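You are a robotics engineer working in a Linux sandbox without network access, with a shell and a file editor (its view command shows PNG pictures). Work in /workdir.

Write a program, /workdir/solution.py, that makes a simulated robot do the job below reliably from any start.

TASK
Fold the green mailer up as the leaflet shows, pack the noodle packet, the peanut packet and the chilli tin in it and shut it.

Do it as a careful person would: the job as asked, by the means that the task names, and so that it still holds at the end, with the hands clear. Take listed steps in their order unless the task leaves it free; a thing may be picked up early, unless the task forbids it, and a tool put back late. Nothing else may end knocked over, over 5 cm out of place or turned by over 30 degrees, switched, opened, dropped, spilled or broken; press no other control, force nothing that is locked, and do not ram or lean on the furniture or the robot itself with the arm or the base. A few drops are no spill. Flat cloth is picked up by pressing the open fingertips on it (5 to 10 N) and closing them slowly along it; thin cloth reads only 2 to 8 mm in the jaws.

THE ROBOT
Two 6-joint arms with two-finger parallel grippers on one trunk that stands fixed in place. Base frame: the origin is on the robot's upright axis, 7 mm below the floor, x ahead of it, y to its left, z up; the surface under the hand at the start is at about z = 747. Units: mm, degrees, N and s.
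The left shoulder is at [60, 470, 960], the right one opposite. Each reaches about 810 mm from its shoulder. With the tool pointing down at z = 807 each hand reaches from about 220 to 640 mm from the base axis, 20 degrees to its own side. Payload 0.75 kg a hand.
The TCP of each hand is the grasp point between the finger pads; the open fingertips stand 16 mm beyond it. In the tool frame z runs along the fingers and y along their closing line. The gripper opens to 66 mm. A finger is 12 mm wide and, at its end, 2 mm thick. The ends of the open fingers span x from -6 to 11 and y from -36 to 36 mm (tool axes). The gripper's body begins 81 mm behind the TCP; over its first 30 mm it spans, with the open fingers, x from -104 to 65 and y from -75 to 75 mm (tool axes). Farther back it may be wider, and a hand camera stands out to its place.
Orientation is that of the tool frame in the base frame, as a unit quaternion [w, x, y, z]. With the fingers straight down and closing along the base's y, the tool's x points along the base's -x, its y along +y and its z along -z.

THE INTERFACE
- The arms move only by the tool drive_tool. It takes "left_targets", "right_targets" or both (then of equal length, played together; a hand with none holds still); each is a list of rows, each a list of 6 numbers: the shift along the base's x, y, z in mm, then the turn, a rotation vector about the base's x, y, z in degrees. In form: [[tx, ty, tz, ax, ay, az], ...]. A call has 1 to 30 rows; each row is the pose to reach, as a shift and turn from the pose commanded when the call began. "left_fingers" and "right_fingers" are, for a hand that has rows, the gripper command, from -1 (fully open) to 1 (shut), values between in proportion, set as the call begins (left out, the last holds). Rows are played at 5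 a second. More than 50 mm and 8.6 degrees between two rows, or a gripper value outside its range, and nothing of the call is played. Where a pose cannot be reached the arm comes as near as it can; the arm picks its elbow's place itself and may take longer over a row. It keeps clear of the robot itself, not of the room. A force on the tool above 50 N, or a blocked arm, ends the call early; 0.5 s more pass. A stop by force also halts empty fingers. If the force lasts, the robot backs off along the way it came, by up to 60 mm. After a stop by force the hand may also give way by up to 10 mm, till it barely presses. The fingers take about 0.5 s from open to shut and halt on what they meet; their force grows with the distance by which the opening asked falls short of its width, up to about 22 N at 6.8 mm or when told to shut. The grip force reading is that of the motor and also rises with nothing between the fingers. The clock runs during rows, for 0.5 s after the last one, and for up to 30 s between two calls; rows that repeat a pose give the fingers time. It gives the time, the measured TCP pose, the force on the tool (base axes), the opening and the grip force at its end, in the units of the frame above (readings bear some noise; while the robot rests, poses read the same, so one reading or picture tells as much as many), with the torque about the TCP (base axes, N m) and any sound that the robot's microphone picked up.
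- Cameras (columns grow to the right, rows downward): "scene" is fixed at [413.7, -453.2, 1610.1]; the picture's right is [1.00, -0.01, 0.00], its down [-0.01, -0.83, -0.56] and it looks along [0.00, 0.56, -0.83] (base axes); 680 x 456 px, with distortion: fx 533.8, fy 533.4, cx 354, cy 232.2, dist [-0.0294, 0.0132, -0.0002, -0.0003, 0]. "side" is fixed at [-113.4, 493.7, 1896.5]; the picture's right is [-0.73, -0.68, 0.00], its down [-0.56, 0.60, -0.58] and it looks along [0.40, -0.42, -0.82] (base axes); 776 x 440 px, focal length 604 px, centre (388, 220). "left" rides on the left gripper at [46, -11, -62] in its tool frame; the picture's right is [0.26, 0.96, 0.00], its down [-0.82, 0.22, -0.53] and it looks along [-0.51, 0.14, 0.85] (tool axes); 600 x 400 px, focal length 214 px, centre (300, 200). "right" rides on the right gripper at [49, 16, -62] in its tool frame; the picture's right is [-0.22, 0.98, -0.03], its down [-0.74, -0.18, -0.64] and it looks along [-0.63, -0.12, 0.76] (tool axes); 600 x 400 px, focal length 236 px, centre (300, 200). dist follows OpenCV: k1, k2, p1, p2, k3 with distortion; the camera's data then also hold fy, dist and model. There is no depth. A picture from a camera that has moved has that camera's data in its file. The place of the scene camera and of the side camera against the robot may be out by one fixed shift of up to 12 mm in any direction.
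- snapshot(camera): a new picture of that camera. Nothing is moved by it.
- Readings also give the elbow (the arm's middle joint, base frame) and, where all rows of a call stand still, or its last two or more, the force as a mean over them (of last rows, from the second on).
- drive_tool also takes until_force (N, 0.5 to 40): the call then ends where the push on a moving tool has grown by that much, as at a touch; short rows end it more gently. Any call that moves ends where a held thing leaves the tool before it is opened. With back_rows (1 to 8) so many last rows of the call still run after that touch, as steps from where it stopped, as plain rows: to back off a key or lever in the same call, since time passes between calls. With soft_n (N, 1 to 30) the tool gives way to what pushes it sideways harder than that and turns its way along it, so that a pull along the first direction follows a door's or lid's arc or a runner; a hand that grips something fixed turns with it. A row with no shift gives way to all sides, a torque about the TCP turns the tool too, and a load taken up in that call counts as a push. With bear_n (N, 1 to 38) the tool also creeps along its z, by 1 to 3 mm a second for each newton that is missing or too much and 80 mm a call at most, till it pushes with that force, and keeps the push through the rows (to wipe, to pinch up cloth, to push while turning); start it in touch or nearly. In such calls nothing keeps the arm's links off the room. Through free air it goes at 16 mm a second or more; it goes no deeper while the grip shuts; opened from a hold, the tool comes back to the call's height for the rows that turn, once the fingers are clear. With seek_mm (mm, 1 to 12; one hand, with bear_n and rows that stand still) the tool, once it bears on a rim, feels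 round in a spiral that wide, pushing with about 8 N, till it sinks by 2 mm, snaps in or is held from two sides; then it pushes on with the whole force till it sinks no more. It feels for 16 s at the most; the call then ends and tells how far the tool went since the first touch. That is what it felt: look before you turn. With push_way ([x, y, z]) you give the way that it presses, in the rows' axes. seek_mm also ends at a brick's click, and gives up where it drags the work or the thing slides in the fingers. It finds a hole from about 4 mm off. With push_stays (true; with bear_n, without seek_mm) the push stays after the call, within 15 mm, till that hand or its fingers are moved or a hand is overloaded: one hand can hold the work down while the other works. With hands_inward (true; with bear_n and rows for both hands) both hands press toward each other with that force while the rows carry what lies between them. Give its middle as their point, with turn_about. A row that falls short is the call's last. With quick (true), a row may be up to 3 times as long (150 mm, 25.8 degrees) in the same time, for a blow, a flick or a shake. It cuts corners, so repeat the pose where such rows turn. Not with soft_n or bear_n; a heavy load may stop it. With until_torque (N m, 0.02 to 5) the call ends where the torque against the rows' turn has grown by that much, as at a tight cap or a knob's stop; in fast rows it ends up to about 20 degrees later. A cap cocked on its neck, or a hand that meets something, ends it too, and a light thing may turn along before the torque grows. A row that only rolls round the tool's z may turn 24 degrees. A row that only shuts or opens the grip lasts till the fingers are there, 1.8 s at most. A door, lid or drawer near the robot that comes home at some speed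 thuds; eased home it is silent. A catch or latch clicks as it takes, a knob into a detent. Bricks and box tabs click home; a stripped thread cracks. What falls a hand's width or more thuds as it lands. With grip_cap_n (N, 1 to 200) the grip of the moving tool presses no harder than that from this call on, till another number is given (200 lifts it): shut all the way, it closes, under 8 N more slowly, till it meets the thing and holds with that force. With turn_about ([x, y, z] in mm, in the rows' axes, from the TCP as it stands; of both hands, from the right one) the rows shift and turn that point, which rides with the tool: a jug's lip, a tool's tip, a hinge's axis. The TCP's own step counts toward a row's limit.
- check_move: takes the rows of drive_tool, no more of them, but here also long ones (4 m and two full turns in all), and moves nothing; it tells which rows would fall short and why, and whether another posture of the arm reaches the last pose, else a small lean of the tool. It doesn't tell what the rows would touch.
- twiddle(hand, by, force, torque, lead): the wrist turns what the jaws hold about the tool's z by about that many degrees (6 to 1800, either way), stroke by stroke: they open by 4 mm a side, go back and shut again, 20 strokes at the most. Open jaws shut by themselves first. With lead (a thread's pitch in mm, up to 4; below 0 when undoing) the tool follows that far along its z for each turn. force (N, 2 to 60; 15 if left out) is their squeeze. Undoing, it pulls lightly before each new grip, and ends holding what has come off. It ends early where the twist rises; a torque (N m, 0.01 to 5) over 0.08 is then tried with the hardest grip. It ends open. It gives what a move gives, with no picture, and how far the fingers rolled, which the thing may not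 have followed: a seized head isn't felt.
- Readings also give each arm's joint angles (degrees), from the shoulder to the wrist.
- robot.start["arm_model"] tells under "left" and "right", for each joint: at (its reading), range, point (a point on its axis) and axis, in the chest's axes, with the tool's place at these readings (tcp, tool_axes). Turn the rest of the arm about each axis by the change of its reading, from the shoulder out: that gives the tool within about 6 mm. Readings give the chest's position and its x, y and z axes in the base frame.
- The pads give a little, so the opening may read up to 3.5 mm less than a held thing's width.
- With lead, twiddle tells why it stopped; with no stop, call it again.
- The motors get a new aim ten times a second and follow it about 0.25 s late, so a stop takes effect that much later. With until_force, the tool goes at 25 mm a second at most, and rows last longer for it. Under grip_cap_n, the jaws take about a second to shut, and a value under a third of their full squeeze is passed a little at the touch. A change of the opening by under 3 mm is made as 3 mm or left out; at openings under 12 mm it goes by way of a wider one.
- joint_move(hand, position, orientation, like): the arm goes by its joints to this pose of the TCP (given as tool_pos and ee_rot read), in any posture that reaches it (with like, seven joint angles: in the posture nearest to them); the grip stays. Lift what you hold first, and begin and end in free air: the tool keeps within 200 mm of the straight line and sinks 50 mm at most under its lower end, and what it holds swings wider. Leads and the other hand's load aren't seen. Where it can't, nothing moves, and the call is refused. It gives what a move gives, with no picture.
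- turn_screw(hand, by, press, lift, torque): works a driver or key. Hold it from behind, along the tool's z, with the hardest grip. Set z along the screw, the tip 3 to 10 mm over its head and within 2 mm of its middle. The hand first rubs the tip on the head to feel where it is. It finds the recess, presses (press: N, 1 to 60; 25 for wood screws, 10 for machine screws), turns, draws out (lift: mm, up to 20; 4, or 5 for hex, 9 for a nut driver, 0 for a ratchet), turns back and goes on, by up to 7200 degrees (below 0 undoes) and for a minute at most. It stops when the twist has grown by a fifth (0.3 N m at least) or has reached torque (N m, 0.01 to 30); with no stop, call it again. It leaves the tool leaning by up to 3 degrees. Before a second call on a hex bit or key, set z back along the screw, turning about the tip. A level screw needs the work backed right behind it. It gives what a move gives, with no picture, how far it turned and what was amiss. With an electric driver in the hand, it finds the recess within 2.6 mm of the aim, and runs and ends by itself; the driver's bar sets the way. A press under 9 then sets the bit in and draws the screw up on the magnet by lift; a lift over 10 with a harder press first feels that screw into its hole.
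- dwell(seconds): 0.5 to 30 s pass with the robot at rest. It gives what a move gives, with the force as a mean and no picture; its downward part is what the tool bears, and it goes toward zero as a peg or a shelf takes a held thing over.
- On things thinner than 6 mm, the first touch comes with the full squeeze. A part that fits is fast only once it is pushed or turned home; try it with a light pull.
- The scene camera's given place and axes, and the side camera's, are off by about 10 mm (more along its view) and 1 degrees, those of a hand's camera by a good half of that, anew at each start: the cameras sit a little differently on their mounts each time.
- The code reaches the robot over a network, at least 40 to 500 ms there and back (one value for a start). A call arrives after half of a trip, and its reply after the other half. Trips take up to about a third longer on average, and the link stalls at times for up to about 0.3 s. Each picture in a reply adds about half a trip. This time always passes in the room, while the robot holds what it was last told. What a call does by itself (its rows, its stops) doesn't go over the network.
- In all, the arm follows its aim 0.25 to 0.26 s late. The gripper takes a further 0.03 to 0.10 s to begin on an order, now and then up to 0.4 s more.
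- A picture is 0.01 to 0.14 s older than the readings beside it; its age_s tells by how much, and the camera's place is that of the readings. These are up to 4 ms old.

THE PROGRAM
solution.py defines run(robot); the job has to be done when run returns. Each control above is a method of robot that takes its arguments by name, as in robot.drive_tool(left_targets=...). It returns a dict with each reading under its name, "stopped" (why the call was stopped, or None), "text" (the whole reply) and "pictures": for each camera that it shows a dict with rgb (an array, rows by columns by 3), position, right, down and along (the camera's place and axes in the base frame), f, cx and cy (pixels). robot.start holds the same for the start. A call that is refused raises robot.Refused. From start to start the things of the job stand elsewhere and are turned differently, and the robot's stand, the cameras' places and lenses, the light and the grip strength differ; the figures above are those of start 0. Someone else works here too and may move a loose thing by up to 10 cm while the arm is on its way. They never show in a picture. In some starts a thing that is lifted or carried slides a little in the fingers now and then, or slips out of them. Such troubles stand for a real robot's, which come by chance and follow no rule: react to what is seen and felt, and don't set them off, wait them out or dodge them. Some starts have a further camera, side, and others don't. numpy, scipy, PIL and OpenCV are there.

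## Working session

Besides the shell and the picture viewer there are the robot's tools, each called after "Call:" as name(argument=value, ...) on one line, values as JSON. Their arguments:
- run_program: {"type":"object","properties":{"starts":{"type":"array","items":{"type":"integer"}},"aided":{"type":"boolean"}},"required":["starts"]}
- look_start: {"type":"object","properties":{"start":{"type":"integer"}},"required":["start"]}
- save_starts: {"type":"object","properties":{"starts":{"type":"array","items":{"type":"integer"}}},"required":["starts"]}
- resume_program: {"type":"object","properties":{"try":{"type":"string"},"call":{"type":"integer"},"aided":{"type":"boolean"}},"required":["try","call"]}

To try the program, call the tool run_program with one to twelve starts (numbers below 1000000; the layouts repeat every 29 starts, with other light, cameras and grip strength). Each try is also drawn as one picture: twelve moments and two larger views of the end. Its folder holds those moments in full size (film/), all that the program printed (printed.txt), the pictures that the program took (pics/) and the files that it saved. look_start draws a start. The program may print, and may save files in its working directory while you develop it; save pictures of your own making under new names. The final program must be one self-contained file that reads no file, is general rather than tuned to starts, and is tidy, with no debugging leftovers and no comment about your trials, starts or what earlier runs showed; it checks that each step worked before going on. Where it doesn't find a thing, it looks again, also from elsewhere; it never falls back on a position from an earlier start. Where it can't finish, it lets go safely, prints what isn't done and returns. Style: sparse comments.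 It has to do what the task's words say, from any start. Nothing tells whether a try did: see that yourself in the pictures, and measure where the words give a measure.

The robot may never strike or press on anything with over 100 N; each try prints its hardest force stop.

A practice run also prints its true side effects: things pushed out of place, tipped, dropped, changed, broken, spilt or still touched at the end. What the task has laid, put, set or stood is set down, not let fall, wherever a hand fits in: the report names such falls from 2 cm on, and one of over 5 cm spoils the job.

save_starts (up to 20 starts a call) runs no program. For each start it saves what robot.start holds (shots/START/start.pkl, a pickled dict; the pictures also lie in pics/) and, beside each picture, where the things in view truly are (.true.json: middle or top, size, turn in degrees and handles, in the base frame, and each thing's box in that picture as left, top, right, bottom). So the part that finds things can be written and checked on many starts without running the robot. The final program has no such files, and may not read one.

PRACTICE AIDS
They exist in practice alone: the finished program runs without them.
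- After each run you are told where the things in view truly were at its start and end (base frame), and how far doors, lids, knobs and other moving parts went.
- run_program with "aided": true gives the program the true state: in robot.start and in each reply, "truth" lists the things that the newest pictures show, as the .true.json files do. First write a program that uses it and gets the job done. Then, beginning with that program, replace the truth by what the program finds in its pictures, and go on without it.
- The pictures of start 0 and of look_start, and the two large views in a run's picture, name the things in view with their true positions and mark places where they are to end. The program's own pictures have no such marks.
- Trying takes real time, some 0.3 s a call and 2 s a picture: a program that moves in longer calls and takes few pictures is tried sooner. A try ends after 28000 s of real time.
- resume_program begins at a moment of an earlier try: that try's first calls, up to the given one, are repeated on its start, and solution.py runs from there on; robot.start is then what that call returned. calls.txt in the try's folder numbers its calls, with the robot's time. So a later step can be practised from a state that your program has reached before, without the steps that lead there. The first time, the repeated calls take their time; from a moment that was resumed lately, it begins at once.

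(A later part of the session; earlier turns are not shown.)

```bash
cd /workdir && cat dev/motion.py && cat dev/lab.py && cat dev/geo.py
```

```text
import numpy as np
from kin import *

X, Y, Z = np.eye(3)
SIDES = ("left", "right")
TIP = np.array([3.5, 0.0, 15.5])
STIFFNESS = np.array([70, 175, 240, 60, 135, 14]) * 1e3 * np.pi / 180


class Stuck(Exception):
    pass


def frame(along, closing):
    z = unit(along)
    y = unit(closing - z * (z @ closing))
    return np.c_[np.cross(y, z), y, z]


class Arm:
    """One arm with its joint offsets, sag and friction. Poses are those of the shut fingertips."""

    def __init__(self, start, side):
        self.side = side
        self.chain = Chain(start, side)
        self.offset = np.zeros(6)
        self.friction = np.array([0.26, 0.66, 0.42, 0.2, 0.15, 0.35])
        self.weight = np.ones(6)
        self.samples = []
        self.drift = np.zeros(3)
        self.read(start)
        self.resync()
        self.q_cmd = self.q - self.sag(self.q)

    def read(self, reply):
        rough = np.array(reply[self.side + "_joint angles"])[JOINTS]
        self.tcp = np.array(reply[self.side + "_tool_pos"])
        p, _, points, axes = self.chain.fk(rough, True)
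        J = np.cross(axes, p - points).T * np.pi / 180
        self.q = rough + J.T @ np.linalg.solve(J @ J.T + np.eye(3), self.tcp - p)
        self.width = reply[self.side + "_width"]
        self.force = np.array(reply[self.side + "_contact_force"])

    def resync(self):
        self.q_cmd = self.q.copy()
        self.q_aim = self.q.copy()
        self.push = np.zeros(6)
        self.lead = np.zeros(6)

    def sag(self, q):
        p, R, P, A = self.chain.fk(q, True)
        lever = np.cross([P[2] - P[1], P[4] - P[2], p - P[4], 100 * R[:, 0]], -1e-3 * Z) @ A.T
        gain = [[0, 3.6, 0, 0, 0, 0], [0, 1.45, 1.8, 0, 0, 0], [0, 0.9, 0.9, 2.6, 1.9, 0], [0, 0, 0, 0, 0, -1.8]]
        return np.sum(lever * gain, 0) * self.weight

    def give(self, q, push):
        p, R, points, axes = self.chain.fk(q, True)
        return (np.cross(axes, p + R @ TIP - points) @ push[:3] + axes @ push[3:]) / STIFFNESS

    def load(self, at=np.zeros(3)):
        """The force with which the hand pushes, from how far the joints trail their aims."""
        p, R, points, axes = self.chain.fk(self.q, True)
        lever = np.cross(axes, p + R @ (TIP + at) - points) / STIFFNESS[:, None]
        trail = self.q_aim + self.give(self.q_aim, self.push) - self.q
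        return np.linalg.lstsq(lever / self.friction[:, None], trail / self.friction, rcond=None)[0]

    def tip_at(self, q):
        p, R = self.chain.fk(q + self.offset)
        return p + R @ TIP, R

    def pose(self):
        return self.tip_at(self.q)

    def aim(self):
        return (*self.tip_at(self.q_aim), self.push)

    def solve(self, p, R, seed=None):
        q, room = self.chain.ik(p - R @ TIP, R, (self.q_aim if seed is None else seed) + self.offset)
        return q - self.offset, room

    def joints_along(self, poses):
        out, q = [], self.q_aim
        for p, R, push in poses:
            q, room = self.solve(p, R, q)
            if room < 1.5:
                raise Stuck(f"the {self.side} hand does not reach {np.round(p)}")
            out.append((q, push))
        return out

    def commands(self, path):
        """Motor aims that lead each joint by its friction and hold it up against its sag."""
        out, lead = [], self.lead
        at = self.q_aim + self.give(self.q_aim, self.push) if self.push.any() else self.q
        for q, push in path:
            free = q + self.give(q, push)
            moves = np.abs(free - at) > 0.04
            lead, at = np.where(moves, np.sign(free - at), lead), np.where(moves, free, at)
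            out.append((q, free - self.sag(q) + lead * self.friction, lead, push))
        return out


def between(a, b, step, turn):
    w = logm(b[1] @ a[1].T)
    n = int(max(1, np.ceil(np.linalg.norm(b[0] - a[0]) / step), np.ceil(np.linalg.norm(w) / turn)))
    fa, fb = (pose[2] if len(pose) > 2 else np.zeros(6) for pose in (a, b))
    return [(a[0] + (b[0] - a[0]) * k, expm(w * k) @ a[1], fa + (fb - fa) * k) for k in np.arange(1, n + 1) / n]


class Body:
    def __init__(self, robot, model=None):
        self.robot = robot
        self.reply = robot.start
        self.arms = {s: Arm({**robot.start, **(model or {})}, s) for s in SIDES}
        self.sounds = []

    def take(self, reply):
        self.reply = reply
        for arm in self.arms.values():
            arm.read(reply)

    def jump(self, side, pose, seed=None):
        arm = self.arms[side]
        q, room = arm.solve(*pose[:2], seed)
        if room < 1.5:
            raise Stuck(f"the {side} hand does not reach {np.round(pose[0])}")
        q, q_cmd, lead, arm.push = arm.commands([(q, np.zeros(6))])[0]
        p, R = arm.chain.fk(q_cmd)
        self.take(self.robot.joint_move(hand=side, position=p.tolist(), orientation=to_quat(R), like=np.insert(q_cmd, 2, 0).tolist()))
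        arm.q_aim, arm.q_cmd, arm.lead = q, q_cmd, lead

    def play(self, paths, grips=None, **options):
        """Plays joint paths, one row a point. Returns why it stopped early, or None."""
        count = max(len(p) for p in paths.values())
        plans = {s: self.arms[s].commands(list(p) + [p[-1]] * (count - len(p))) for s, p in paths.items()}
        rows = {s: [] for s in plans}
        last = {s: self.arms[s].chain.fk(self.arms[s].q_cmd) for s in plans}
        for i in range(count):
            poses = {s: self.arms[s].chain.fk(plans[s][i][1]) for s in plans}
            parts = {s: between(last[s], poses[s], 48, 8.4) for s in plans}
            n = max(len(p) for p in parts.values())
            for s, part in parts.items():
                rows[s] += [(pose, plans[s][i]) for pose in part + [poses[s]] * (n - len(part))]
            last = poses
        origin = {s: self.arms[s].chain.fk(self.arms[s].q_cmd) for s in plans}
        for i in range(0, len(next(iter(rows.values()))), 30):
            args = dict(options)
            for s, (p0, R0, *_) in origin.items():
                args[s + "_targets"] = [np.r_[p - p0, logm(R @ R0.T)].tolist() for (p, R, *_), _ in rows[s][i:i + 30]]
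                if grips and s in grips and i == 0:
                    args[s + "_fingers"] = float(np.clip(1 - grips[s] / 33, -1, 1))
            self.take(self.robot.drive_tool(**args))
            for s in plans:
                arm = self.arms[s]
                origin[s], (arm.q_aim, arm.q_cmd, arm.lead, arm.push) = rows[s][i:i + 30][-1]
            if self.reply["stopped"]:
                for s in plans:
                    self.arms[s].resync()
                return self.reply["stopped"]
        return None

    def move(self, ways, step=35, turn=7, grips=None, **options):
        paths = {}
        for s, way in ways.items():
            poses, last = [], self.arms[s].aim()
            for pose in way:
                poses += between(last, pose, step, turn)
                last = pose
            paths[s] = self.arms[s].joints_along(poses)
        return self.play(paths, grips, **options)
import numpy as np,pickle,time
from motion import *
from vis import *
np.set_printoptions(precision=1,suppress=True,linewidth=200)
NAMES={'front wall':'front','back wall':'back','lid':'lid','tuck flap':'tuck'}
for a,n in(('left','L'),('right','R')):
    for k,v in{'outer wall':'outer','wall top':'top','inner wall':'inner','front ear':'fear','back ear':'bear','lid wing':'wing'}.items():NAMES[a+' '+k]=v+n
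def tstate(tr):
    A={};M=None
    for t in tr or []:
        if t['name']=='green mailer':M=t
        elif t['name'][13:] in NAMES and 'now' in t:A[NAMES[t['name'][13:]]]=t['now']
    return M,A
def lean(az,tilt):
    return rot(Z,az)@np.array([np.sin(np.radians(tilt)),0,-np.cos(np.radians(tilt))])
def ori(az,tilt,roll):
    """fingers point toward azimuth az, tilt from vertical. roll 0: block on the upper side, hand camera beneath, closing line level"""
    return rot(Z,az)@rot(Y,-tilt)@rot(Z,roll)@np.diag([-1.,1,-1])
class Lab(Body):
    show=''
    def __init__(s,robot,run='/workdir/runs/004_start0'):
        st,_=pickle.load(open(run+'/log.pkl','rb'))
        super().__init__(robot,{'arm_model':st['arm_model']})
        s.x=np.load(run+'/cal.npy');s.arms['left'].offset=s.x[4:10];s.arms['right'].offset=s.x[16:22]
        s.log=[];s.states={};s.n0=0;s.dy={'left':0,'right':0};s.locate();s.t0=time.time()
    def locate(s):
        M,_=tstate(s.reply.get('truth'));s.Rm=rot(Z,M['yaw']+90+s.x[3]);s.tm=np.array(M['centre'])+s.x[:3]
    def P(s,u,v,z,R): return s.Rm@[u,v,z]+s.tm,s.Rm@R
    def take(s,r):
        super().take(r)
        ex={k:v for k,v in r.items() if not k.startswith(('left_','right_','chest','text','time','truth','pictures','stops so','stopped in')) and 'joints allow' not in k and v}
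        if ex:print('  !',ex)
    def keep(s):
        s.states[s.robot._n-1+s.n0]={h:(a.q_cmd,a.q_aim,a.push,a.lead) for h,a in s.arms.items()},s.reply.get('truth');pickle.dump(s.states,open('states.pkl','wb'))
    def play(s,*a,**k):r=super().play(*a,**k);s.keep();return r
    def jump(s,*a,**k):super().jump(*a,**k);s.keep()
    def back_to(s,run,n):
        import glob
        S=pickle.load(open(glob.glob(f'/workdir/runs/{run}*/states.pkl')[0],'rb'));s.states={k:v for k,v in S.items() if k<=n};st,tr=S[max(s.states)];s.n0=n
        for h,v in st.items():
            a=s.arms[h];a.q_cmd,a.q_aim,a.push,a.lead=v
            if type(s.robot).__name__=='Mock':a.q_cmd=v[1]-a.sag(v[1]);s.robot.q[h]=a.q_cmd.copy();s.robot.qr[h]=v[1].copy();a.q=v[1].copy();s.reply['truth']=s.robot.r['truth']=tr
        s.locate()
    def rep(s,tag='',hs=SIDES):
        M,A=tstate(s.reply.get('truth'));o=f"{tag:8s} #{s.robot._n-1+s.n0}"
        for h in hs:
            a=s.arms[h];d=s.dy[h];p,R=a.pose();pa,Ra,_=a.aim();p=p+R[:,1]*d;e=(p-pa-Ra[:,1]*d)@s.Rm;p=(p-s.tm)@s.Rm
            o+=f" {h[0]}{p} e{e} F{(a.force@s.Rm).round().astype(int)} L{(a.load(Y*s.dy[h])@s.Rm).round().astype(int)} w{a.width:.0f}"
        if M:o+=f" M{np.array(M['centre']).astype(int)} {M['yaw']:.0f}/{M['tilt']:.0f}"
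        print(o,' '.join(f'{k}={v:.0f}' for k,v in sorted(A.items()) if abs(v)>.9 and k.startswith(s.show)))
    def snap(s,*cs):
        for c in cs:
            r=s.robot.snapshot(camera=c);s.log.append(('pic',c,r['pictures'][c],s.reply,r.get('truth')));s.reply={**s.reply,'truth':r.get('truth')}
    def save(s): pickle.dump((s.robot.start,s.log),open('log.pkl','wb'));print('real',round(time.time()-s.t0))
    def F(s,u,v,z,R,dy=0,dx=0,f=(0,0,0)):
        p,R=s.P(u,v,z,R);o=R[:,1]*dy+R[:,0]*dx;f=s.Rm@f;return p-o,R,np.r_[f,np.cross(o,f)]
    def ang(s,*names):
        A=tstate(s.reply.get('truth'))[1];return '/'.join(f"{A.get(n,np.nan):.0f}" for n in names)
    def rel(s,h,dy=0):
        M,_=tstate(s.reply.get('truth'));p,R=s.arms[h].pose()
        return (p+R[:,1]*dy-np.array(M['centre'])-s.x[:3])@rot(Z,M['yaw']+90+s.x[3])
c=lambda t:np.cos(np.radians(t));s=lambda t:np.sin(np.radians(t));tn=lambda t:np.tan(np.radians(t))
U,V=X,Y
def T(tu,tv,closing):
    """fingers point down and toward +u by tu, toward +v by tv"""
    return frame(rot(X,tv)@rot(Y,-tu)@-Z,np.array(closing,float))
def wrench(pose,f,at=np.zeros(3)): return (pose[0],pose[1],np.r_[f,np.cross(pose[1]@at,f)])
def follow(b,h,steps,dy=0,f=0,chunk=2,every=0,fmax=25,grips=None,names=()):
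    """steps: (point, R, normal) in the mailer frame"""
    a=b.arms[h];at=Y*dy;b.dy[h]=dy;out=[]
    for i in range(0,len(steps),chunk):
        part=steps[i:i+chunk]
        r=b.move({h:[b.F(*p,R,dy,f=f*np.array(n)) for p,R,n in part]},step=12,grips=grips);grips=None
        n=b.Rm@part[-1][2];pt=lambda pose:pose[0]+pose[1]@at
        soft=n@(pt(a.tip_at(a.q_aim+a.give(a.q_aim,wrench(a.aim(),n,at)[2])))-pt(a.aim()));e=n@(pt(a.aim())-pt(a.pose()))
        out.append(f"{b.ang(*names)}:{f+e/soft:.0f}N{e:+.0f}");f=float(np.clip(f+.8*e/soft,0,fmax))
        if r:break
    print('  ',' '.join(out));return f
def hold(b,h,u,v,R,w=50,f=26,z=5.5):
    b.move({h:[b.F(u,v,25,R),b.F(u,v,z+3,R)]},grips={h:w});b.move({h:[b.F(u,v,z,R,f=(0,0,-k)) for k in(0,f/4,f*.6,f)]});b.dy[h]=0;b.locate()
def up(b,h,d):
    p,R=b.arms[h].pose();b.move({h:[(p+b.Rm@np.array(k,float),R) for k in d]})
def drag(b,h,x,y,yaw,f=9):
    p,R=b.arms[h].pose();b.locate();d=yaw-logm(b.Rm)[2];t=np.array([x,y,b.tm[2]])
    b.move({h:[wrench((b.tm+(t-b.tm)*k+rot(Z,d*k)@(p-b.tm),rot(Z,d*k)@R),-f*Z) for k in np.linspace(0,1,12)]})
    if type(b.robot).__name__=='Mock':M=tstate(b.reply['truth'])[0];M['centre'][:2]=x,y;M['yaw']=yaw-90
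    b.locate()
def ready(b,h,poses,rise=0):
    a=b.arms[h];best=None
    q0,_=a.solve(*poses[0][:2]);flip=q0+a.offset;flip[[3,5]]-=180*np.sign(flip[[3,5]]);flip[4]*=-1
    for k,seed in enumerate((q0,flip-a.offset)):
        q=seed;room=99;pitch=99
        for p0,p1 in zip(poses[:1]+poses,poses):
            for p,R,_ in between(p0,p1,30,8):
                q1,r=a.solve(p,R,q);room=min(room,r,50-np.abs(q1-q).max());q=q1;pitch=min(pitch,abs(q[4]))
        if best is None or (best[0]<10 and room>best[0]):best=(room,seed,k,pitch)
    if best[0]<8 or best[3]<12:print('   ready',h,'room %.0f pitch %.0f'%(best[0],best[3]))
    if best[2] or np.abs(best[1]-a.q)[3:].max()>120:
        sg=1 if h=='left' else -1;qp,_=a.solve(np.array([350,440*sg,900.]),ori(0,0,0))
        for q in(a.q_aim,best[1]):
            q=np.r_[qp[:3],q[3:]];b.jump(h,a.tip_at(q),q)
    elif rise:
        p,R=a.pose();z=b.tm[2]+rise+60
        if p[2]<z:b.jump(h,(np.r_[p[:2],z],R))
        b.jump(h,(np.r_[poses[0][0][:2],z],poses[0][1]),best[1])
    b.jump(h,poses[0],best[1])
def brace(b,h,f):
    p,R,w=b.arms[h].aim();return (p,R,np.r_[(b.Rm@np.array(f,float))[:2],w[2],0,0,0])
def mark(b,name):
    pickle.dump({h:(a.q_cmd,a.q_aim,a.push,a.lead) for h,a in b.arms.items()},open(f'mark_{name}.pkl','wb'));print('MARK',name,b.robot._n)
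def resume(b,run,name):
    import glob
    for h,v in pickle.load(open(glob.glob(f'/workdir/runs/{run}*/mark_{name}.pkl')[0],'rb')).items():
        a=b.arms[h];a.q_cmd,a.q_aim,a.push,a.lead=v
        if type(b.robot).__name__=='Mock':b.robot.q[h]=v[0].copy();b.robot.qr[h]=v[1].copy();a.q=v[1].copy()
"""offline clearance checks and drawing"""
import cv2, numpy as np
from scipy.spatial import ConvexHull
from motion import *
from vis import PANELS, panel_frames
def box(x,y,z): return [(a,b,c) for a in x for b in y for c in z]
_c={}
def parts(w,side='right'):
    key=(round(w),side)
    if key in _c:return _c[key]
    P={}
    for s,n in((1,'f+'),(-1,'f-')):
        h=w/2
        P[n]=box((-2,9),(s*h,s*(h+2.5)),(15.5,))+box((-19,26),(s*h,s*(h+20)),(-35,))+box((-25,32),(s*h,s*(h+20)),(-50,-75))
    P['rail']=box((-25,38),(-75,75),(-75,-100))
    P['block']=box((-112,-60),(-21,21),(-92,-145))+box((-30,),(-21,21),(-110,-145))
    cy=16 if side=='right' else -11
    P['cam']=box((34,65),(cy-18,cy+18),(-52,-88))
    P['motor']=box((-32,32),(-32,32),(-100,-225))
    out={}
    for n,v in P.items():
        v=np.array(v,float)-TIP;H=ConvexHull(v)
        pts=[v]
        for a,b,c in H.simplices:
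            for i,j in((a,b),(b,c),(a,c)):
                k=int(np.linalg.norm(v[i]-v[j])/8)+2;pts.append(np.linspace(v[i],v[j],k))
        out[n]=(v,H.simplices,np.unique(H.equations.round(5),axis=0),np.unique(np.vstack(pts).round(1),axis=0))
    _c[key]=out;return out
def dist(pts,pose,w,side):
    L=(pts-pose[0])@pose[1]
    return {n:(L@e[:,:3].T+e[:,3]).max(1).min() for n,(v,_,e,_) in parts(w,side).items()}
def cloud(pose,w,side): return np.vstack([p[3] for p in parts(w,side).values()])@pose[1].T+pose[0]
def _pp():
    o={}
    for n,(_,_,_,poly) in PANELS.items():
        poly=np.array(poly,np.float32);lo,hi=poly.min(0),poly.max(0)
        g=[(a,b) for a in np.arange(lo[0],hi[0],4) for b in np.arange(lo[1],hi[1],4) if cv2.pointPolygonTest(poly,(float(a),float(b)),False)>0]
        for a,b in zip(poly,np.roll(poly,-1,0)):g+=list(np.linspace(a,b,int(np.linalg.norm(a-b)/2)+2))
        o[n]=np.c_[np.array(g),np.zeros(len(g))]
    return o
PP=_pp()
def check(hands,angles,lim=8):
    """hands {side:(pose,w)} in the mailer frame"""
    out=[];F=panel_frames(angles)
    for s,(pose,w) in hands.items():
        for n,(R,t) in F.items():
            for k,d in dist(PP[n]@R.T+t,pose,w,s).items():
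                if d-1.6<lim:out.append(f'{s[0]}.{k}-{n}:{d-1.6:.0f}')
        for k,p in parts(w,s).items():
            z=(p[0]@pose[1].T+pose[0])[:,2].min()+1.6
            if z<lim:out.append(f'{s[0]}.{k}-table:{z:.0f}')
    if len(hands)==2:
        d=dist(cloud(*hands['left'],'left'),*hands['right'],'right');k=min(d,key=d.get)
        if d[k]<30:out.append(f'HANDS r.{k}:{d[k]:.0f}')
    return ' '.join(out)
def draw(hands,angles,az=-120,el=30,size=330,scale=.62,centre=(20,0,70),text=''):
    d=-np.array([np.cos(np.radians(el))*np.cos(np.radians(az)),np.cos(np.radians(el))*np.sin(np.radians(az)),np.sin(np.radians(el))])
    r=unit(np.cross(d,Z));C=np.array([r,np.cross(d,r),d])
    img=np.full((size,size,3),235,np.uint8);zb=np.full((size,size),1e9);yy,xx=np.mgrid[:size,:size]
    def poly(v,col):
        q=(v-centre)@C.T*scale+[size/2,size/2,0];n=np.cross(q-q.mean(0),np.roll(q,-1,0)-q.mean(0)).sum(0)
        if abs(n[2])<1e-6:return
        m=np.zeros((size,size),np.uint8);cv2.fillPoly(m,[np.round(q[:,:2]).astype(np.int32)],1)
        z=np.clip(q[0,2]-(n[0]*(xx-q[0,0])+n[1]*(yy-q[0,1]))/n[2],q[:,2].min(),q[:,2].max());k=(m>0)&(z<zb);zb[k]=z[k]
        img[k]=np.array(col)*(.45+.55*abs(unit(n)@unit([.3,.6,.7])))
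    for i,(n,(R,t)) in enumerate(panel_frames(angles).items()):
        p=np.array(PANELS[n][3]);poly(np.c_[p,np.zeros(len(p))]@R.T+t,(70+i%3*25,170+i%2*30,70))
    for s,(pose,w) in hands.items():
        for n,(v,tri,_,_) in parts(w,s).items():
            for t in tri:poly(v[t]@pose[1].T+pose[0],(220,120,90) if s=='left' else (90,110,230))
    cv2.putText(img,text,(3,14),0,.45,(0,0,0));return img
def sheet(imgs,name,cols=4):
    imgs=list(imgs)+[np.zeros_like(imgs[0])]*(-len(imgs)%cols)
    cv2.imwrite(name,np.vstack([np.hstack(imgs[i:i+cols]) for i in range(0,len(imgs),cols)]))
import pickle
_st=pickle.load(open('/workdir/shots/0/start.pkl','rb'));CH={s:Chain(_st,s) for s in SIDES}
def joints(side,poses,boxpose,w=0,show=True):
    Rm=rot(Z,boxpose[2]);tm=np.array([*boxpose[:2],749.]);q=np.array([0,0,90,0,90,0.]);out=[]
    for p,R in poses:
        pw,Rw=Rm@p+tm,Rm@R;q,m=CH[side].ik(pw-Rw@TIP,Rw,q);C=cloud((pw,Rw),w,side)
        out.append((q,m,np.maximum(C[:,0]-183,C[:,2]-839).min()))
        if show:print('   ',q.round().astype(int),'room %.0f platform %.0f'%out[-1][1:])
    return out
def clear(pose,w,side,angles,skip=('base',)):
    F=panel_frames(angles);best=(99,'')
    for n,(R,t) in F.items():
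        if n in skip or abs(R[2,2]-1)<1e-6:continue
        d=dist(PP[n][::3]@R.T+t,pose,w,side);k=min(d,key=d.get);best=min(best,(round(d[k]-1.6),k+'-'+n))
    for k,p in parts(w,side).items():
        if k[0]!='f':best=min(best,(round((p[0]@pose[1].T+pose[0])[:,2].min()-1.6),k+'-table'))
    return best
def apart(l,wl,r,wr):return round(min(dist(cloud(l,wl,'left')[::2],r,wr,'right').values()))
def reach(side,pose,box):
    Rm=rot(Z,box[2]);tm=np.array([*box[:2],749.]);pw,Rw=Rm@pose[0]+tm,Rm@pose[1];out=[]
    q,m=CH[side].ik(pw-Rw@TIP,Rw,np.array([0,0,90,0,90,0.]));f=q.copy();f[[3,5]]-=180*np.sign(f[[3,5]]);f[4]*=-1
    return (q,m),CH[side].ik(pw-Rw@TIP,Rw,f)
```

```bash
cd /workdir && for n in 055 061 069 071 072 073 074; do echo "=== $n"; cat runs/${n}_*/solution.py | grep -v "^import\|^from"; done
```

```text
=== 055
def run(robot):
    b=Lab(robot);F=b.F;h='right';R=[h];b.back_to('043',9);a=b.arms[h]
    rehold(b,'left',12,62,ori(-82,38,0),55,27)
    P=Prise(b,h,'wingR',(187,-136.1),7,-90,('back','wingR'));b.move({h:[P.L(0,z=40)]});b.snap(h);dock(P,2)
    P.go([(t,3,0,2,min(t*.6,7)) for t in(6,9,12,15,18,21,24,27,27,27,27)]);P.go([(24,0,0,2,5),(10,0,0,12,3)],grips={h:66},grip_cap_n=200);b.locate();need(b,'wingR',3)
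    b.move({h:[F(*bfork(0,100,-150,-8)),F(*bfork(0,100,-146),f=(0,0,-2))]},step=12)
    b.move({h:[F(*bfork(0,95,-120),f=(0,0,-2)),F(*bfork(0,90,-76),f=(0,2,-1))]},step=5);b.rep('in',R);b.snap(h)
    both(b,h,[push(b,bfork,t,moment(t,0)/85,1,r=90-t/7,v=-76+t/8) for t in list(np.linspace(6,68,10))+[68]*12]);b.rep('fork',R);need(b,'back',50)
    both(b,h,[push(b,bfork,t,moment(t,33)/85,1,v=-68) for t in(58,48,38,28)]+[F(*bfork(28,v=-170))]);b.rep('out',R);b.locate()
    P=Prise(b,h,'front',(-119.4,-25),7,90);up(b,h,[(0,-20,60)]);ready(b,h,[P.L(0,z=60),P.L(0),P.L(40)]);b.snap(h);dock(P,4)
    P.go([(t,5,0,2,0,7+max(0,t-10)*.4) for t in(6,8,10,12,15,18,21,24,28,32,36)]);need(b,'front',25)
    both(b,h,[fr(b,t,55) for t in np.linspace(36,60,6)],grips={h:55},grip_cap_n=200);b.rep('60',R)
    both(b,h,[fr(b,t,w) for t,w in((63,42),(66,30),(70,30),(74,30),(78,30))],grips={h:30});b.dy[h]=15;b.rep('78',R);need(b,'front',65)
    b.move({h:[fp(b,h,80,D=3),fp(b,h,80,D=6),fp(b,h,80)]},grips={h:0});b.dy[h]=0;b.rep('pinch',R)
    up(b,'left',[(0,5,15),(-10,110,80)]);b.snap('scene');b.rep('free',R)
    b.move({h:[fp(b,h,t) for t in list(np.linspace(86,134,9))+[134]*18]});b.rep('over',R)
    b.move({h:[fp(b,h,t,74) for t in np.linspace(128,75,9)]});b.move({h:[fp(b,h,75,75,0)]*2+[fp(b,h,75,75,0,r=100)]},grips={h:24});b.rep('rest',R);b.locate()
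    b.save()
=== 061
def run(robot):
    b=Lab(robot);F=b.F;h='right';g='left';R=[h];b.back_to('055',22);a=b.arms[h];o=b.arms[g];b.dy[h]=-33
    up(b,g,[(0,0,20)]);H=ori(-42,42,0);b.jump(g,F(-48,60,25,H));hold(b,g,-48,60,H,66,27)
    b.move({h:[F(*bfork(0,100,-150,-8)),F(*bfork(0,100,-146),f=(0,0,-2))]},step=12)
    b.move({h:[F(*bfork(0,95,-120),f=(0,0,-2)),F(*bfork(0,90,-76),f=(0,2,-1))]},step=5);b.rep('in',R);b.snap('scene')
    both(b,h,[push(b,bfork,t,moment(t,0)/85,1,r=90-t/10,v=-76+t/12) for t in list(np.linspace(6,108,16))+[108]*10]);b.rep('fork',R);need(b,'back',90)
    both(b,h,[push(b,bfork,t,moment(t,56)/85,1,v=-68) for t in(98,88,78,68,58,52)]+[F(*bfork(52,v=-170))]);b.rep('out',R);b.locate()
    up(b,g,[(0,0,20)]);H=ori(-70,38,0);b.jump(g,F(-90,116,25,H));hold(b,g,-90,116,H,46,27)
    b.move({h:[F(*bw(50,v=-170))]*3+[F(*bw(50))]},grips={h:0});b.dy[h]=0;b.rep('set')
    both(b,h,[push(b,bw,t,moment(t,56)/bwr(t),1) for t in np.linspace(56,95,7)]);b.rep('95',R)
    both(b,h,[push(b,bw,t,moment(t,56)/bwr(t),1) for t in np.linspace(100,130,6)]);b.rep('130',R);need(b,'back',115)
    for t in(138,146,154):both(b,h,[push(b,bw,t,moment(t,30)/bwr(t)+max(0,t-135)*.5,1)]*6);b.rep('top',R)
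    def back(t):
        p=bw(t);r=np.interp(t,(80,152),(48,56));n=np.array([-s(t),0,c(t)]);return F(*(np.array([56.5+r*c(t),p[1],r*s(t)])-6*n),p[3],f=n*moment(t,82)/r)
    b.move({h:[back(t) for t in np.linspace(146,72,10)]});b.rep('back',R);up(b,h,[(15,-130,0),(-150,-160,60)]);b.snap('scene');b.locate();b.rep('rest',[])
    up(b,g,[(0,0,25)]);H=ori(-82,38,0);b.jump(g,F(-12,72,25,H));hold(b,g,-3,68,H,55,27);b.rep('hold',[g])
    raise_front(b)
    up(b,'left',[(0,5,15),(-10,110,80)]);b.snap('scene');b.rep('free',R)
    b.move({h:[fp(b,h,t) for t in list(np.linspace(86,122,7))+[122]*18]});b.rep('over',R)
    b.move({h:[fp(b,h,t,66) for t in np.linspace(116,90,5)]});b.rep('90',R);b.locate()
    b.save()
=== 069
def run(robot):
    b=Lab(robot);F=b.F;h='right';g='left';R=[h];G=[g];b.back_to('061',45);a=b.arms[h];o=b.arms[g];b.snap('scene');b.locate()
    up(b,g,[(0,0,25)]);H=ori(-86,40,0);b.jump(g,F(0,154,25,H));hold(b,g,0,154,H,66,27);b.rep('hold',G)
    P=Prise(b,h,'front',(-119.4,30),7,90);ready(b,h,[P.L(0,z=60),P.L(0),P.L(40)]);dock(P,4)
    P.go([(t,5,0,2,0,7+max(0,t-10)*.4) for t in(6,8,10,12,15,18,21,24,28,32,36)]);need(b,'front',25)
    both(b,h,[fr(b,t,62,30) for t in np.linspace(40,64,6)]);b.rep('64',R);b.dy[h]=17
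    both(b,h,[fo(b,t,v=30) for t in np.linspace(74,120,8)],grips={h:34},grip_cap_n=200);b.rep('120',R);need(b,'front',100)
    both(b,h,[fo(b,t,v=30) for t in[127,134]+[141]*14]);b.rep('top',R);b.snap('scene')
    both(b,h,[fo(b,t,v=30,f=(t-70)/70) for t in np.linspace(134,70,8)]);up(b,h,[(-5,0,50)]);b.rep('rest',R);b.locate()
    ready(b,h,[F(-40,-200,110,ear(-1,1,-18,78)[3])]);b.move({h:[F(60,-190,50,ear(-1,1,-18,78)[3])]});fold_ear(b,h,1,78,135)
    fold_ear(b,h,-1,77,145);b.snap('scene',h)
    b.save()
=== 071
def run(robot):
    b=Lab(robot);F=b.F;h='right';g='left';R=[h];G=[g];b.back_to('069',69);a=b.arms[h];o=b.arms[g];b.snap('scene');b.locate()
    fold_ear(b,h,-1,77,145);b.snap('scene');need(b,'fearR',50)
    H=frame(lean(60,10),-V);up(b,h,[(-10,0,90)]);b.jump(h,F(-30,-60,110,H),np.array([48,34,100,0,37,-116.]));b.move({h:[F(-8,-30,80,H)]},grips={h:50});hold(b,h,-8,-30,H,50,22,3);b.rep('hold',R)
    up(b,g,[(0,5,15),(0,30,30)]);b.snap('scene');b.locate();b.rep('up',G)
    b.move({g:[F(60,190,50,ear(1,1,-18,78)[3])]},grips={g:0});fold_ear(b,g,1,71,135);fold_ear(b,g,-1,77,135);b.snap('scene');b.locate()
    b.save()
=== 072
def run(robot):
    b=Lab(robot);F=b.F;h='right';g='left';R=[h];G=[g];b.back_to('071',89);a=b.arms[h];o=b.arms[g];b.snap('scene');b.locate()
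    b.move({g:[F(-20,190,50,ear(1,-1,45,90)[3])]});raise_strip(b,g);half_roll(b,g);b.snap('scene')
    up(b,h,[(0,0,10),(0,-10,90)]);b.rep('free',G);b.locate();H=ori(90,60,0)
    b.jump(h,F(0,-120,100,H),np.array([20,20,130,-70,-40,20.]));b.move({h:[F(0,-84,75,H)]},grips={h:66});b.snap('scene');b.rep('over',R)
    b.move({h:[F(0,-84,66,H),F(0,-84,63,H,f=(0,0,-2)),F(0,-84,62,H,f=(0,0,-4))]});b.rep('on',R)
    for w,z in((52,60),(40,57),(28,54)):b.move({h:[F(0,-84,z,H,f=(0,0,-5))]*3},grips={h:w});b.rep(str(w),R)
    b.snap('scene',h);need(b,'back',82);need(b,'front',82);b.locate()
    for ph in(135,150,165):roll_to(b,g,(ph,))
    roll_to(b,g,(180,),w=0,n=6);b.snap('scene',g)
    b.save()
=== 073
def run(robot):
    b=Lab(robot);F=b.F;h='right';g='left';R=[h];G=[g];b.back_to('072',110);a=b.arms[h];o=b.arms[g];b.snap('scene');b.locate();H=ori(90,60,0);b.dy[g]=-27
    up(b,h,[(-40,-120,40)]);b.jump(h,F(-10,-190,100,H),np.array([20,20,130,-70,-40,20.]));b.move({h:[F(0,-130,80,H),F(0,-84,75,H)]},grips={h:66});b.rep('over',R)
    b.move({h:[F(0,-84,66,H),F(0,-84,63,H,f=(0,0,-2)),F(0,-84,62,H,f=(0,0,-4))]});b.rep('on',R)
    for w,z in((52,60),(40,57),(28,54)):b.move({h:[F(0,-84,z,H,f=(0,0,-5))]*3},grips={h:w});b.rep(str(w),R)
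    b.snap('scene',h,'scene');need(b,'back',82);need(b,'front',82);b.locate()
    for ph in(135,150,165):roll_to(b,g,(ph,))
    roll_to(b,g,(180,),w=0,n=6);b.snap('scene',g)
    b.save()
=== 074
def run(robot):
    b=Lab(robot);F=b.F;h='right';g='left';R=[h];G=[g];b.back_to('073',118);a=b.arms[h];o=b.arms[g];b.snap('side');b.locate();H=ori(90,60,0);b.dy[g]=-27;b.rep('0',R)
    for w,z in((18,50),(8,46)):b.move({h:[F(0,-84,z,H,f=(0,0,-8))]*3},grips={h:w});b.rep(str(w),R)
    b.locate()
    for ph in(135,150,165):roll_to(b,g,(ph,))
    roll_to(b,g,(180,),w=0,n=6);b.snap('scene',g)
    b.save()
```

```bash
cd /workdir && for n in 075 076 077 078 079 080 081 082 089 091 093; do echo "=== $n"; cat runs/${n}_*/solution.py | grep -v "^import\|^from"; done
```

```text
=== 075
def run(robot):
    b=Lab(robot);F=b.F;h='right';g='left';R=[h];G=[g];b.back_to('074',121);a=b.arms[h];o=b.arms[g];b.snap('scene');b.locate()
    for ph,r in((135,43),(150,45),(163,47)):roll_to(b,g,(ph,),lean=28,r=r,f=(0,0,-4))
    roll_to(b,g,(175,),lean=28,r=50,f=(0,0,-6))
    roll_to(b,g,(180,),lean=28,r=53,w=0,n=6,f=(0,0,-8),grip_cap_n=8)
    roll_to(b,g,(180,),lean=28,r=53,w=0,n=6,f=(0,0,-15),grip_cap_n=200);b.snap('scene',g,'scene')
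    roll_to(b,g,(180,),lean=28,r=53,w=20,n=4)
    b.save()
=== 076
def run(robot):
    b=Lab(robot);F=b.F;h='right';g='left';R=[h];G=[g];b.back_to('074',121);a=b.arms[h];o=b.arms[g];b.snap('scene');b.locate()
    for ph,r in((135,41),(150,41),(163,41)):roll_to(b,g,(ph,),lean=28,r=r,f=(0,0,-2))
    H=rot(V,-28)@ori(-90,-3,90);b.dy[g]=0
    b.move({g:[F(0,91,22,H,f=(0,0,-2))]*7},grips={g:0},grip_cap_n=5);b.rep('shut',G)
    b.move({g:[F(0,91,z,H,f=(0,0,-D)) for z,D in((20,5),(17,8),(14,10),(11,10),(8,10))]});b.rep('down',G)
    b.move({g:[F(0,91,7,H,f=(0,0,-12))]*3});b.rep('down',G)
    b.move({g:[F(0,91,7,H,f=(0,0,-8))]*3},grips={g:22},grip_cap_n=200);b.rep('open',G)
    b.snap('scene',g);b.save()
=== 077
def run(robot):
    b=Lab(robot);F=b.F;h='right';g='left';R=[h];G=[g];b.back_to('076',125);a=b.arms[h];o=b.arms[g];b.snap('scene');b.locate()
    H=rot(V,-28)@ori(-90,-3,90);b.dy[g]=0
    b.move({g:[F(0,91,25,H,f=(0,0,-2))]*7},grips={g:0},grip_cap_n=12);b.rep('shut',G)
    b.move({g:[F(0,91,z,H,f=(0,0,-D)) for z,D in((24,6),(22,12),(20,16),(17,18))]});b.rep('down',G)
    b.move({g:[F(0,91,z,H,f=(0,0,-D)) for z,D in((14,20),(11,20),(9,20))]});b.rep('down',G)
    b.move({g:[F(0,91,9,H,f=(0,0,-5))]*3},grips={g:22},grip_cap_n=200);b.rep('open',G)
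    b.snap('scene',g);b.save()
=== 078
def run(robot):
    b=Lab(robot);F=b.F;h='right';g='left';R=[h];G=[g];b.back_to('076',125);a=b.arms[h];o=b.arms[g];b.snap('scene');b.locate()
    H=rot(V,-20)@ori(-90,-4,90);b.dy[g]=0
    b.move({g:[F(0,91,25,H,f=(0,0,-2))]*5},grips={g:13},grip_cap_n=200);b.rep('13',G)
    b.move({g:[F(0,91,48,H)]*2});b.rep('up',G)
    b.move({g:[F(0,91,48,H)]*5},grips={g:0});b.rep('shut',G)
    for D in(6,12,18,24,30,36):
        b.move({g:[F(0,91,48,H,f=(0,0,-D))]*3});b.rep('down',G)
    b.move({g:[F(0,91,40,H)]*3},grips={g:22},grip_cap_n=200);b.rep('open',G)
    b.save()
=== 079
def run(robot):
    b=Lab(robot);F=b.F;h='right';g='left';R=[h];G=[g];b.back_to('076',125);a=b.arms[h];o=b.arms[g];b.snap('scene');b.locate()
    latch(b,g);need(b,'topL',76)
    W=ori(90,60,0);b.move({h:[F(0,-100,64,W),F(0,-160,70,W)]});b.snap('scene');b.rep('W off',[]);b.locate()
    nip_ear(b,h,1);nip_ear(b,h,-1)
    b.snap('scene');b.rep('end',[]);b.save()
=== 080
def run(robot):
    b=Lab(robot);F=b.F;h='right';g='left';R=[h];G=[g];b.back_to('079',139);a=b.arms[h];o=b.arms[g];b.snap('scene');b.locate()
    b.move({h:[F(-40,-200,70,ori(90,55,0))]})
    drag(b,g,425,-85,35,4);b.rep('turned',G);p,Rg=o.pose();b.move({g:[(p,Rg,np.r_[-10*Z,0,0,0])]*2});b.snap('scene');b.locate()
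    b.jump(h,F(0,-195,90,ori(90,10,-90)),np.array([0,0,90,0,60,0]))
    raise_strip(b,h,-90,10);half_roll(b,h)
    for ph in(135,150,163):roll_side(b,h,(ph,),27)
    latch(b,h)
    b.snap('scene');b.save()
=== 081
def run(robot):
    b=Lab(robot);F=b.F;h='right';g='left';R=[h];G=[g];b.back_to('080',168);b.show=('wing','lid','tuck','back','front');a=b.arms[h];o=b.arms[g];b.snap('scene');b.locate()
    leave_wall(b,g);drag(b,h,400,-80,-10,4);p,Rg=a.pose();b.move({h:[(p,Rg,np.r_[-10*Z,0,0,0])]*2});b.snap('side');b.locate();b.rep('turned',R)
    b.jump(g,lidp(b,g,190,20),np.array([40,20,110,-60,-30,60]));nip_wing(b,g,45);b.move({g:[lidp(b,g,45,2,f=(0,0,-8))]*2});b.snap('side');b.rep('held',G);b.locate()
    leave_wall(b,h);up(b,h,[(30,-80,80)]);b.jump(h,lidp(b,h,260,60,200),np.array([0,20,110,-80,-60,30]));b.jump(h,lidp(b,h,190,20));b.snap('scene');b.locate()
    nip_wing(b,h,55);b.snap('scene');b.rep('nip',[]);unnip(b,h,55);b.snap('scene');b.rep('end',[]);b.save()
=== 082
def run(robot):
    b=Lab(robot);F=b.F;h='right';g='left';R=[h];G=[g];b.back_to('081',173);b.show=('wing','lid','tuck','back','front');a=b.arms[h];o=b.arms[g];b.snap('side');b.locate()
    press(b,h,20);b.locate()
    b.move({g:[F(-30,260,170,rot(V,-26)@ori(-90,0,90))]})
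    b.jump(g,lidp(b,g,260,60,190),np.array([40,20,110,-60,-30,60]));b.snap('scene');nip_wing(b,g);need(b,'wingL',70)
    b.move({g:[lidp(b,g,260,60,190)]});H=rot(V,-44)@ori(-90,0,90);b.jump(g,F(-30,240,170,H),np.array([60,20,110,-60,60,100]));b.locate()
    b.move({g:[F(-35,100,100,H),F(-35,90,85,H),F(2,90,45,H)]},grips={g:30});b.move({g:[F(2,90,45,H)]*4},grips={g:0});press(b,g,16);b.rep('held',G)
    leave_wall(b,h);up(b,h,[(30,-80,80)]);b.jump(h,lidp(b,h,260,60,200),np.array([0,20,110,-80,-60,30]));b.snap('scene');b.locate()
    nip_wing(b,h);need(b,'wingR',70);b.snap('scene');b.rep('end',[]);b.save()
=== 089
def run(robot):
    b=Lab(robot);F=b.F;h='right';g='left';R=[h];G=[g];b.back_to('082',193);b.show=('wing','lid','tuck');a=b.arms[h];o=b.arms[g];b.snap('scene');b.locate()
    b.jump(h,F(0,-280,220,ori(90,10,-90)))
    fold_tuck(b,h);need(b,'tuck',50);r0=float(b.ang('tuck')) if not mock(b) else 61;b.jump(h,lidp(b,h,200,0,150),np.array([0,20,110,90,70,-140]));b.locate()
    nip_wing(b,h);need(b,'wingR',70)
    p,Rg=o.pose();b.move({g:[(p,Rg)]*2},grips={g:34});up(b,g,[(-38,0,42),(-40,110,60)])
    b.move({g:[F(0,220,110,ori(-90,20,45)),F(0,150,90,ori(-90,70,0)),F(0,89,85,ori(-90,70,0))]},grips={g:50});b.locate()
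    b.move({g:[F(0,89,71,ori(-90,70,0),f=(0,0,-D)) for D in(0,4,9,14,14)]});b.rep('held',G)
    b.move({h:[F(30,-170,190,ori(90,50,0)),F(40,-80,235,ori(90,25,0)),lead(b,0,r0,gap=15)]},grips={h:56});b.dy[h]=28;b.locate()
    for S in([(0,r0),(14,r0+8),(28,r0+13)],[(40,r0+18),(46,r0+24)],[(46,r0+32),(48,100)],[(52,108),(58,111)],[(66,110)]):
        b.move({h:[lead(b,*k) for k in S]},step=10);b.rep(str(np.round(S[-1])),R)
    b.move({h:[lead(b,72,0,front=(-54,0,69)),lead(b,80,0,front=(-68,0,68))]},step=6);b.dy[h]=-28;b.rep('80',R)
    b.move({h:[lead(b,90,0,front=(-70,0,58),D=k) for k in(0,4,8,8,8)]},step=6);b.rep('90',R)
    b.move({h:[lead(b,70,0,front=(-70,0,85)),F(-30,-120,160,ori(90,0,0))]},step=15);up(b,g,[(0,20,30),(0,100,80)]);b.snap('side');b.rep('off',R)
    b.take(robot.dwell(seconds=30));b.snap('side');b.rep('later',[])
    b.save()
=== 091
def run(robot):
    b=Lab(robot);F=b.F;h='right';g='left';R=[h];G=[g];b.back_to('089',210);b.show=('lid','tuck');a=b.arms[h];o=b.arms[g];b.snap('scene');b.locate();r0=59
    up(b,h,[(0,-50,30)]);drag(b,g,350,-55,0,4);p,Rg=o.pose();b.move({g:[(p,Rg)]*3});b.move({g:[(p,Rg)]*2},grips={g:24});up(b,g,[(-38,0,42),(-40,110,60)]);b.locate();b.rep('left',G)
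    B=ori(-113,68,0);b.jump(g,F(110,200,150,B));b.move({g:[F(100,110,50,B),F(68,14,42,B),F(61,14,42,B)]},grips={g:0},step=20);b.locate();b.rep('block',G);print(o.q)
    def L(*k,**kw):p,R_,w=lead(b,*k,**kw);return p+b.Rm@V*22,R_,w
    b.move({h:[F(30,-170,190,ori(90,50,0)),F(40,-80,235,ori(90,25,0)),L(0,r0,gap=15)]},grips={h:56});b.dy[h]=28;b.snap('scene');b.rep('over',R);b.locate()
    for S in([(0,r0),(10,r0+10)],[(24,r0+17)],[(34,r0+22),(42,r0+28)],[(46,r0+34),(48,100)],[(52,108),(58,111)],[(66,110)]):
        b.move({h:[L(*k) for k in S]},step=10);b.rep(str(np.round(S[-1])),R)
    b.move({h:[L(72,0,front=(-54,0,69)),L(80,0,front=(-68,0,68))]},step=6);b.dy[h]=-28;b.rep('80',R)
    b.move({h:[L(90,0,front=(-70,0,58),D=k) for k in(0,4,8,8,8)]},step=6);b.rep('90',R)
    b.move({h:[L(70,0,front=(-70,0,85)),F(-30,0,160,ori(90,0,0)),F(-30,-160,160,ori(90,0,0))]},step=15);up(b,g,[(20,20,0),(40,130,60)]);b.snap('side');b.rep('off',R)
    b.take(robot.dwell(seconds=30));b.snap('side');b.rep('later',[])
    b.save()
=== 093
def run(robot):
    b=Lab(robot);F=b.F;h='right';g='left';R=[h];G=[g];b.back_to('091',216);b.show=('lid','tuck');a=b.arms[h];o=b.arms[g];b.snap('scene');b.locate();r0=59
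    B=ori(-120,66,0);up(b,g,[(0,120,40)]);b.jump(g,F(110,330,150,B));b.rep('j',G);b.move({g:[F(90,110,50,B),F(72,25,42,B),F(64,25,42,B)]},grips={g:0},step=20);b.snap('scene','side');b.rep('block',G);print(o.q)
    def L(*k,**kw):p,R_,w=lead(b,*k,**kw);return p+b.Rm@[6,27,0],R_,w
    b.move({h:[F(30,-170,190,ori(90,50,0)),F(40,-80,235,ori(90,25,0)),L(0,r0,gap=15)]},grips={h:56});b.dy[h]=28;b.rep('over',R)
    for S in([(0,r0),(6,76),(14,92)],[(24,102),(34,108)],[(44,112),(52,115)],[(58,115)],[(66,112)]):
        b.move({h:[L(*k) for k in S]},step=10);b.rep(str(np.round(S[-1])),[h,g])
    b.move({h:[L(72,0,front=(-54,0,69)),L(80,0,front=(-70,0,68))]},step=6);b.dy[h]=-28;b.rep('80',R)
    b.move({h:[L(90,0,front=(-74,0,58),D=k) for k in(0,4,8,8,8)]},step=6);b.rep('90',R)
    b.move({h:[L(70,0,front=(-74,0,85)),F(-30,0,160,ori(90,0,0)),F(-30,-160,160,ori(90,0,0))]},step=15);up(b,g,[(10,20,0),(30,130,60)]);b.snap('side');b.rep('off',R)
    b.take(robot.dwell(seconds=30));b.snap('side');b.rep('later',[])
    b.save()
```

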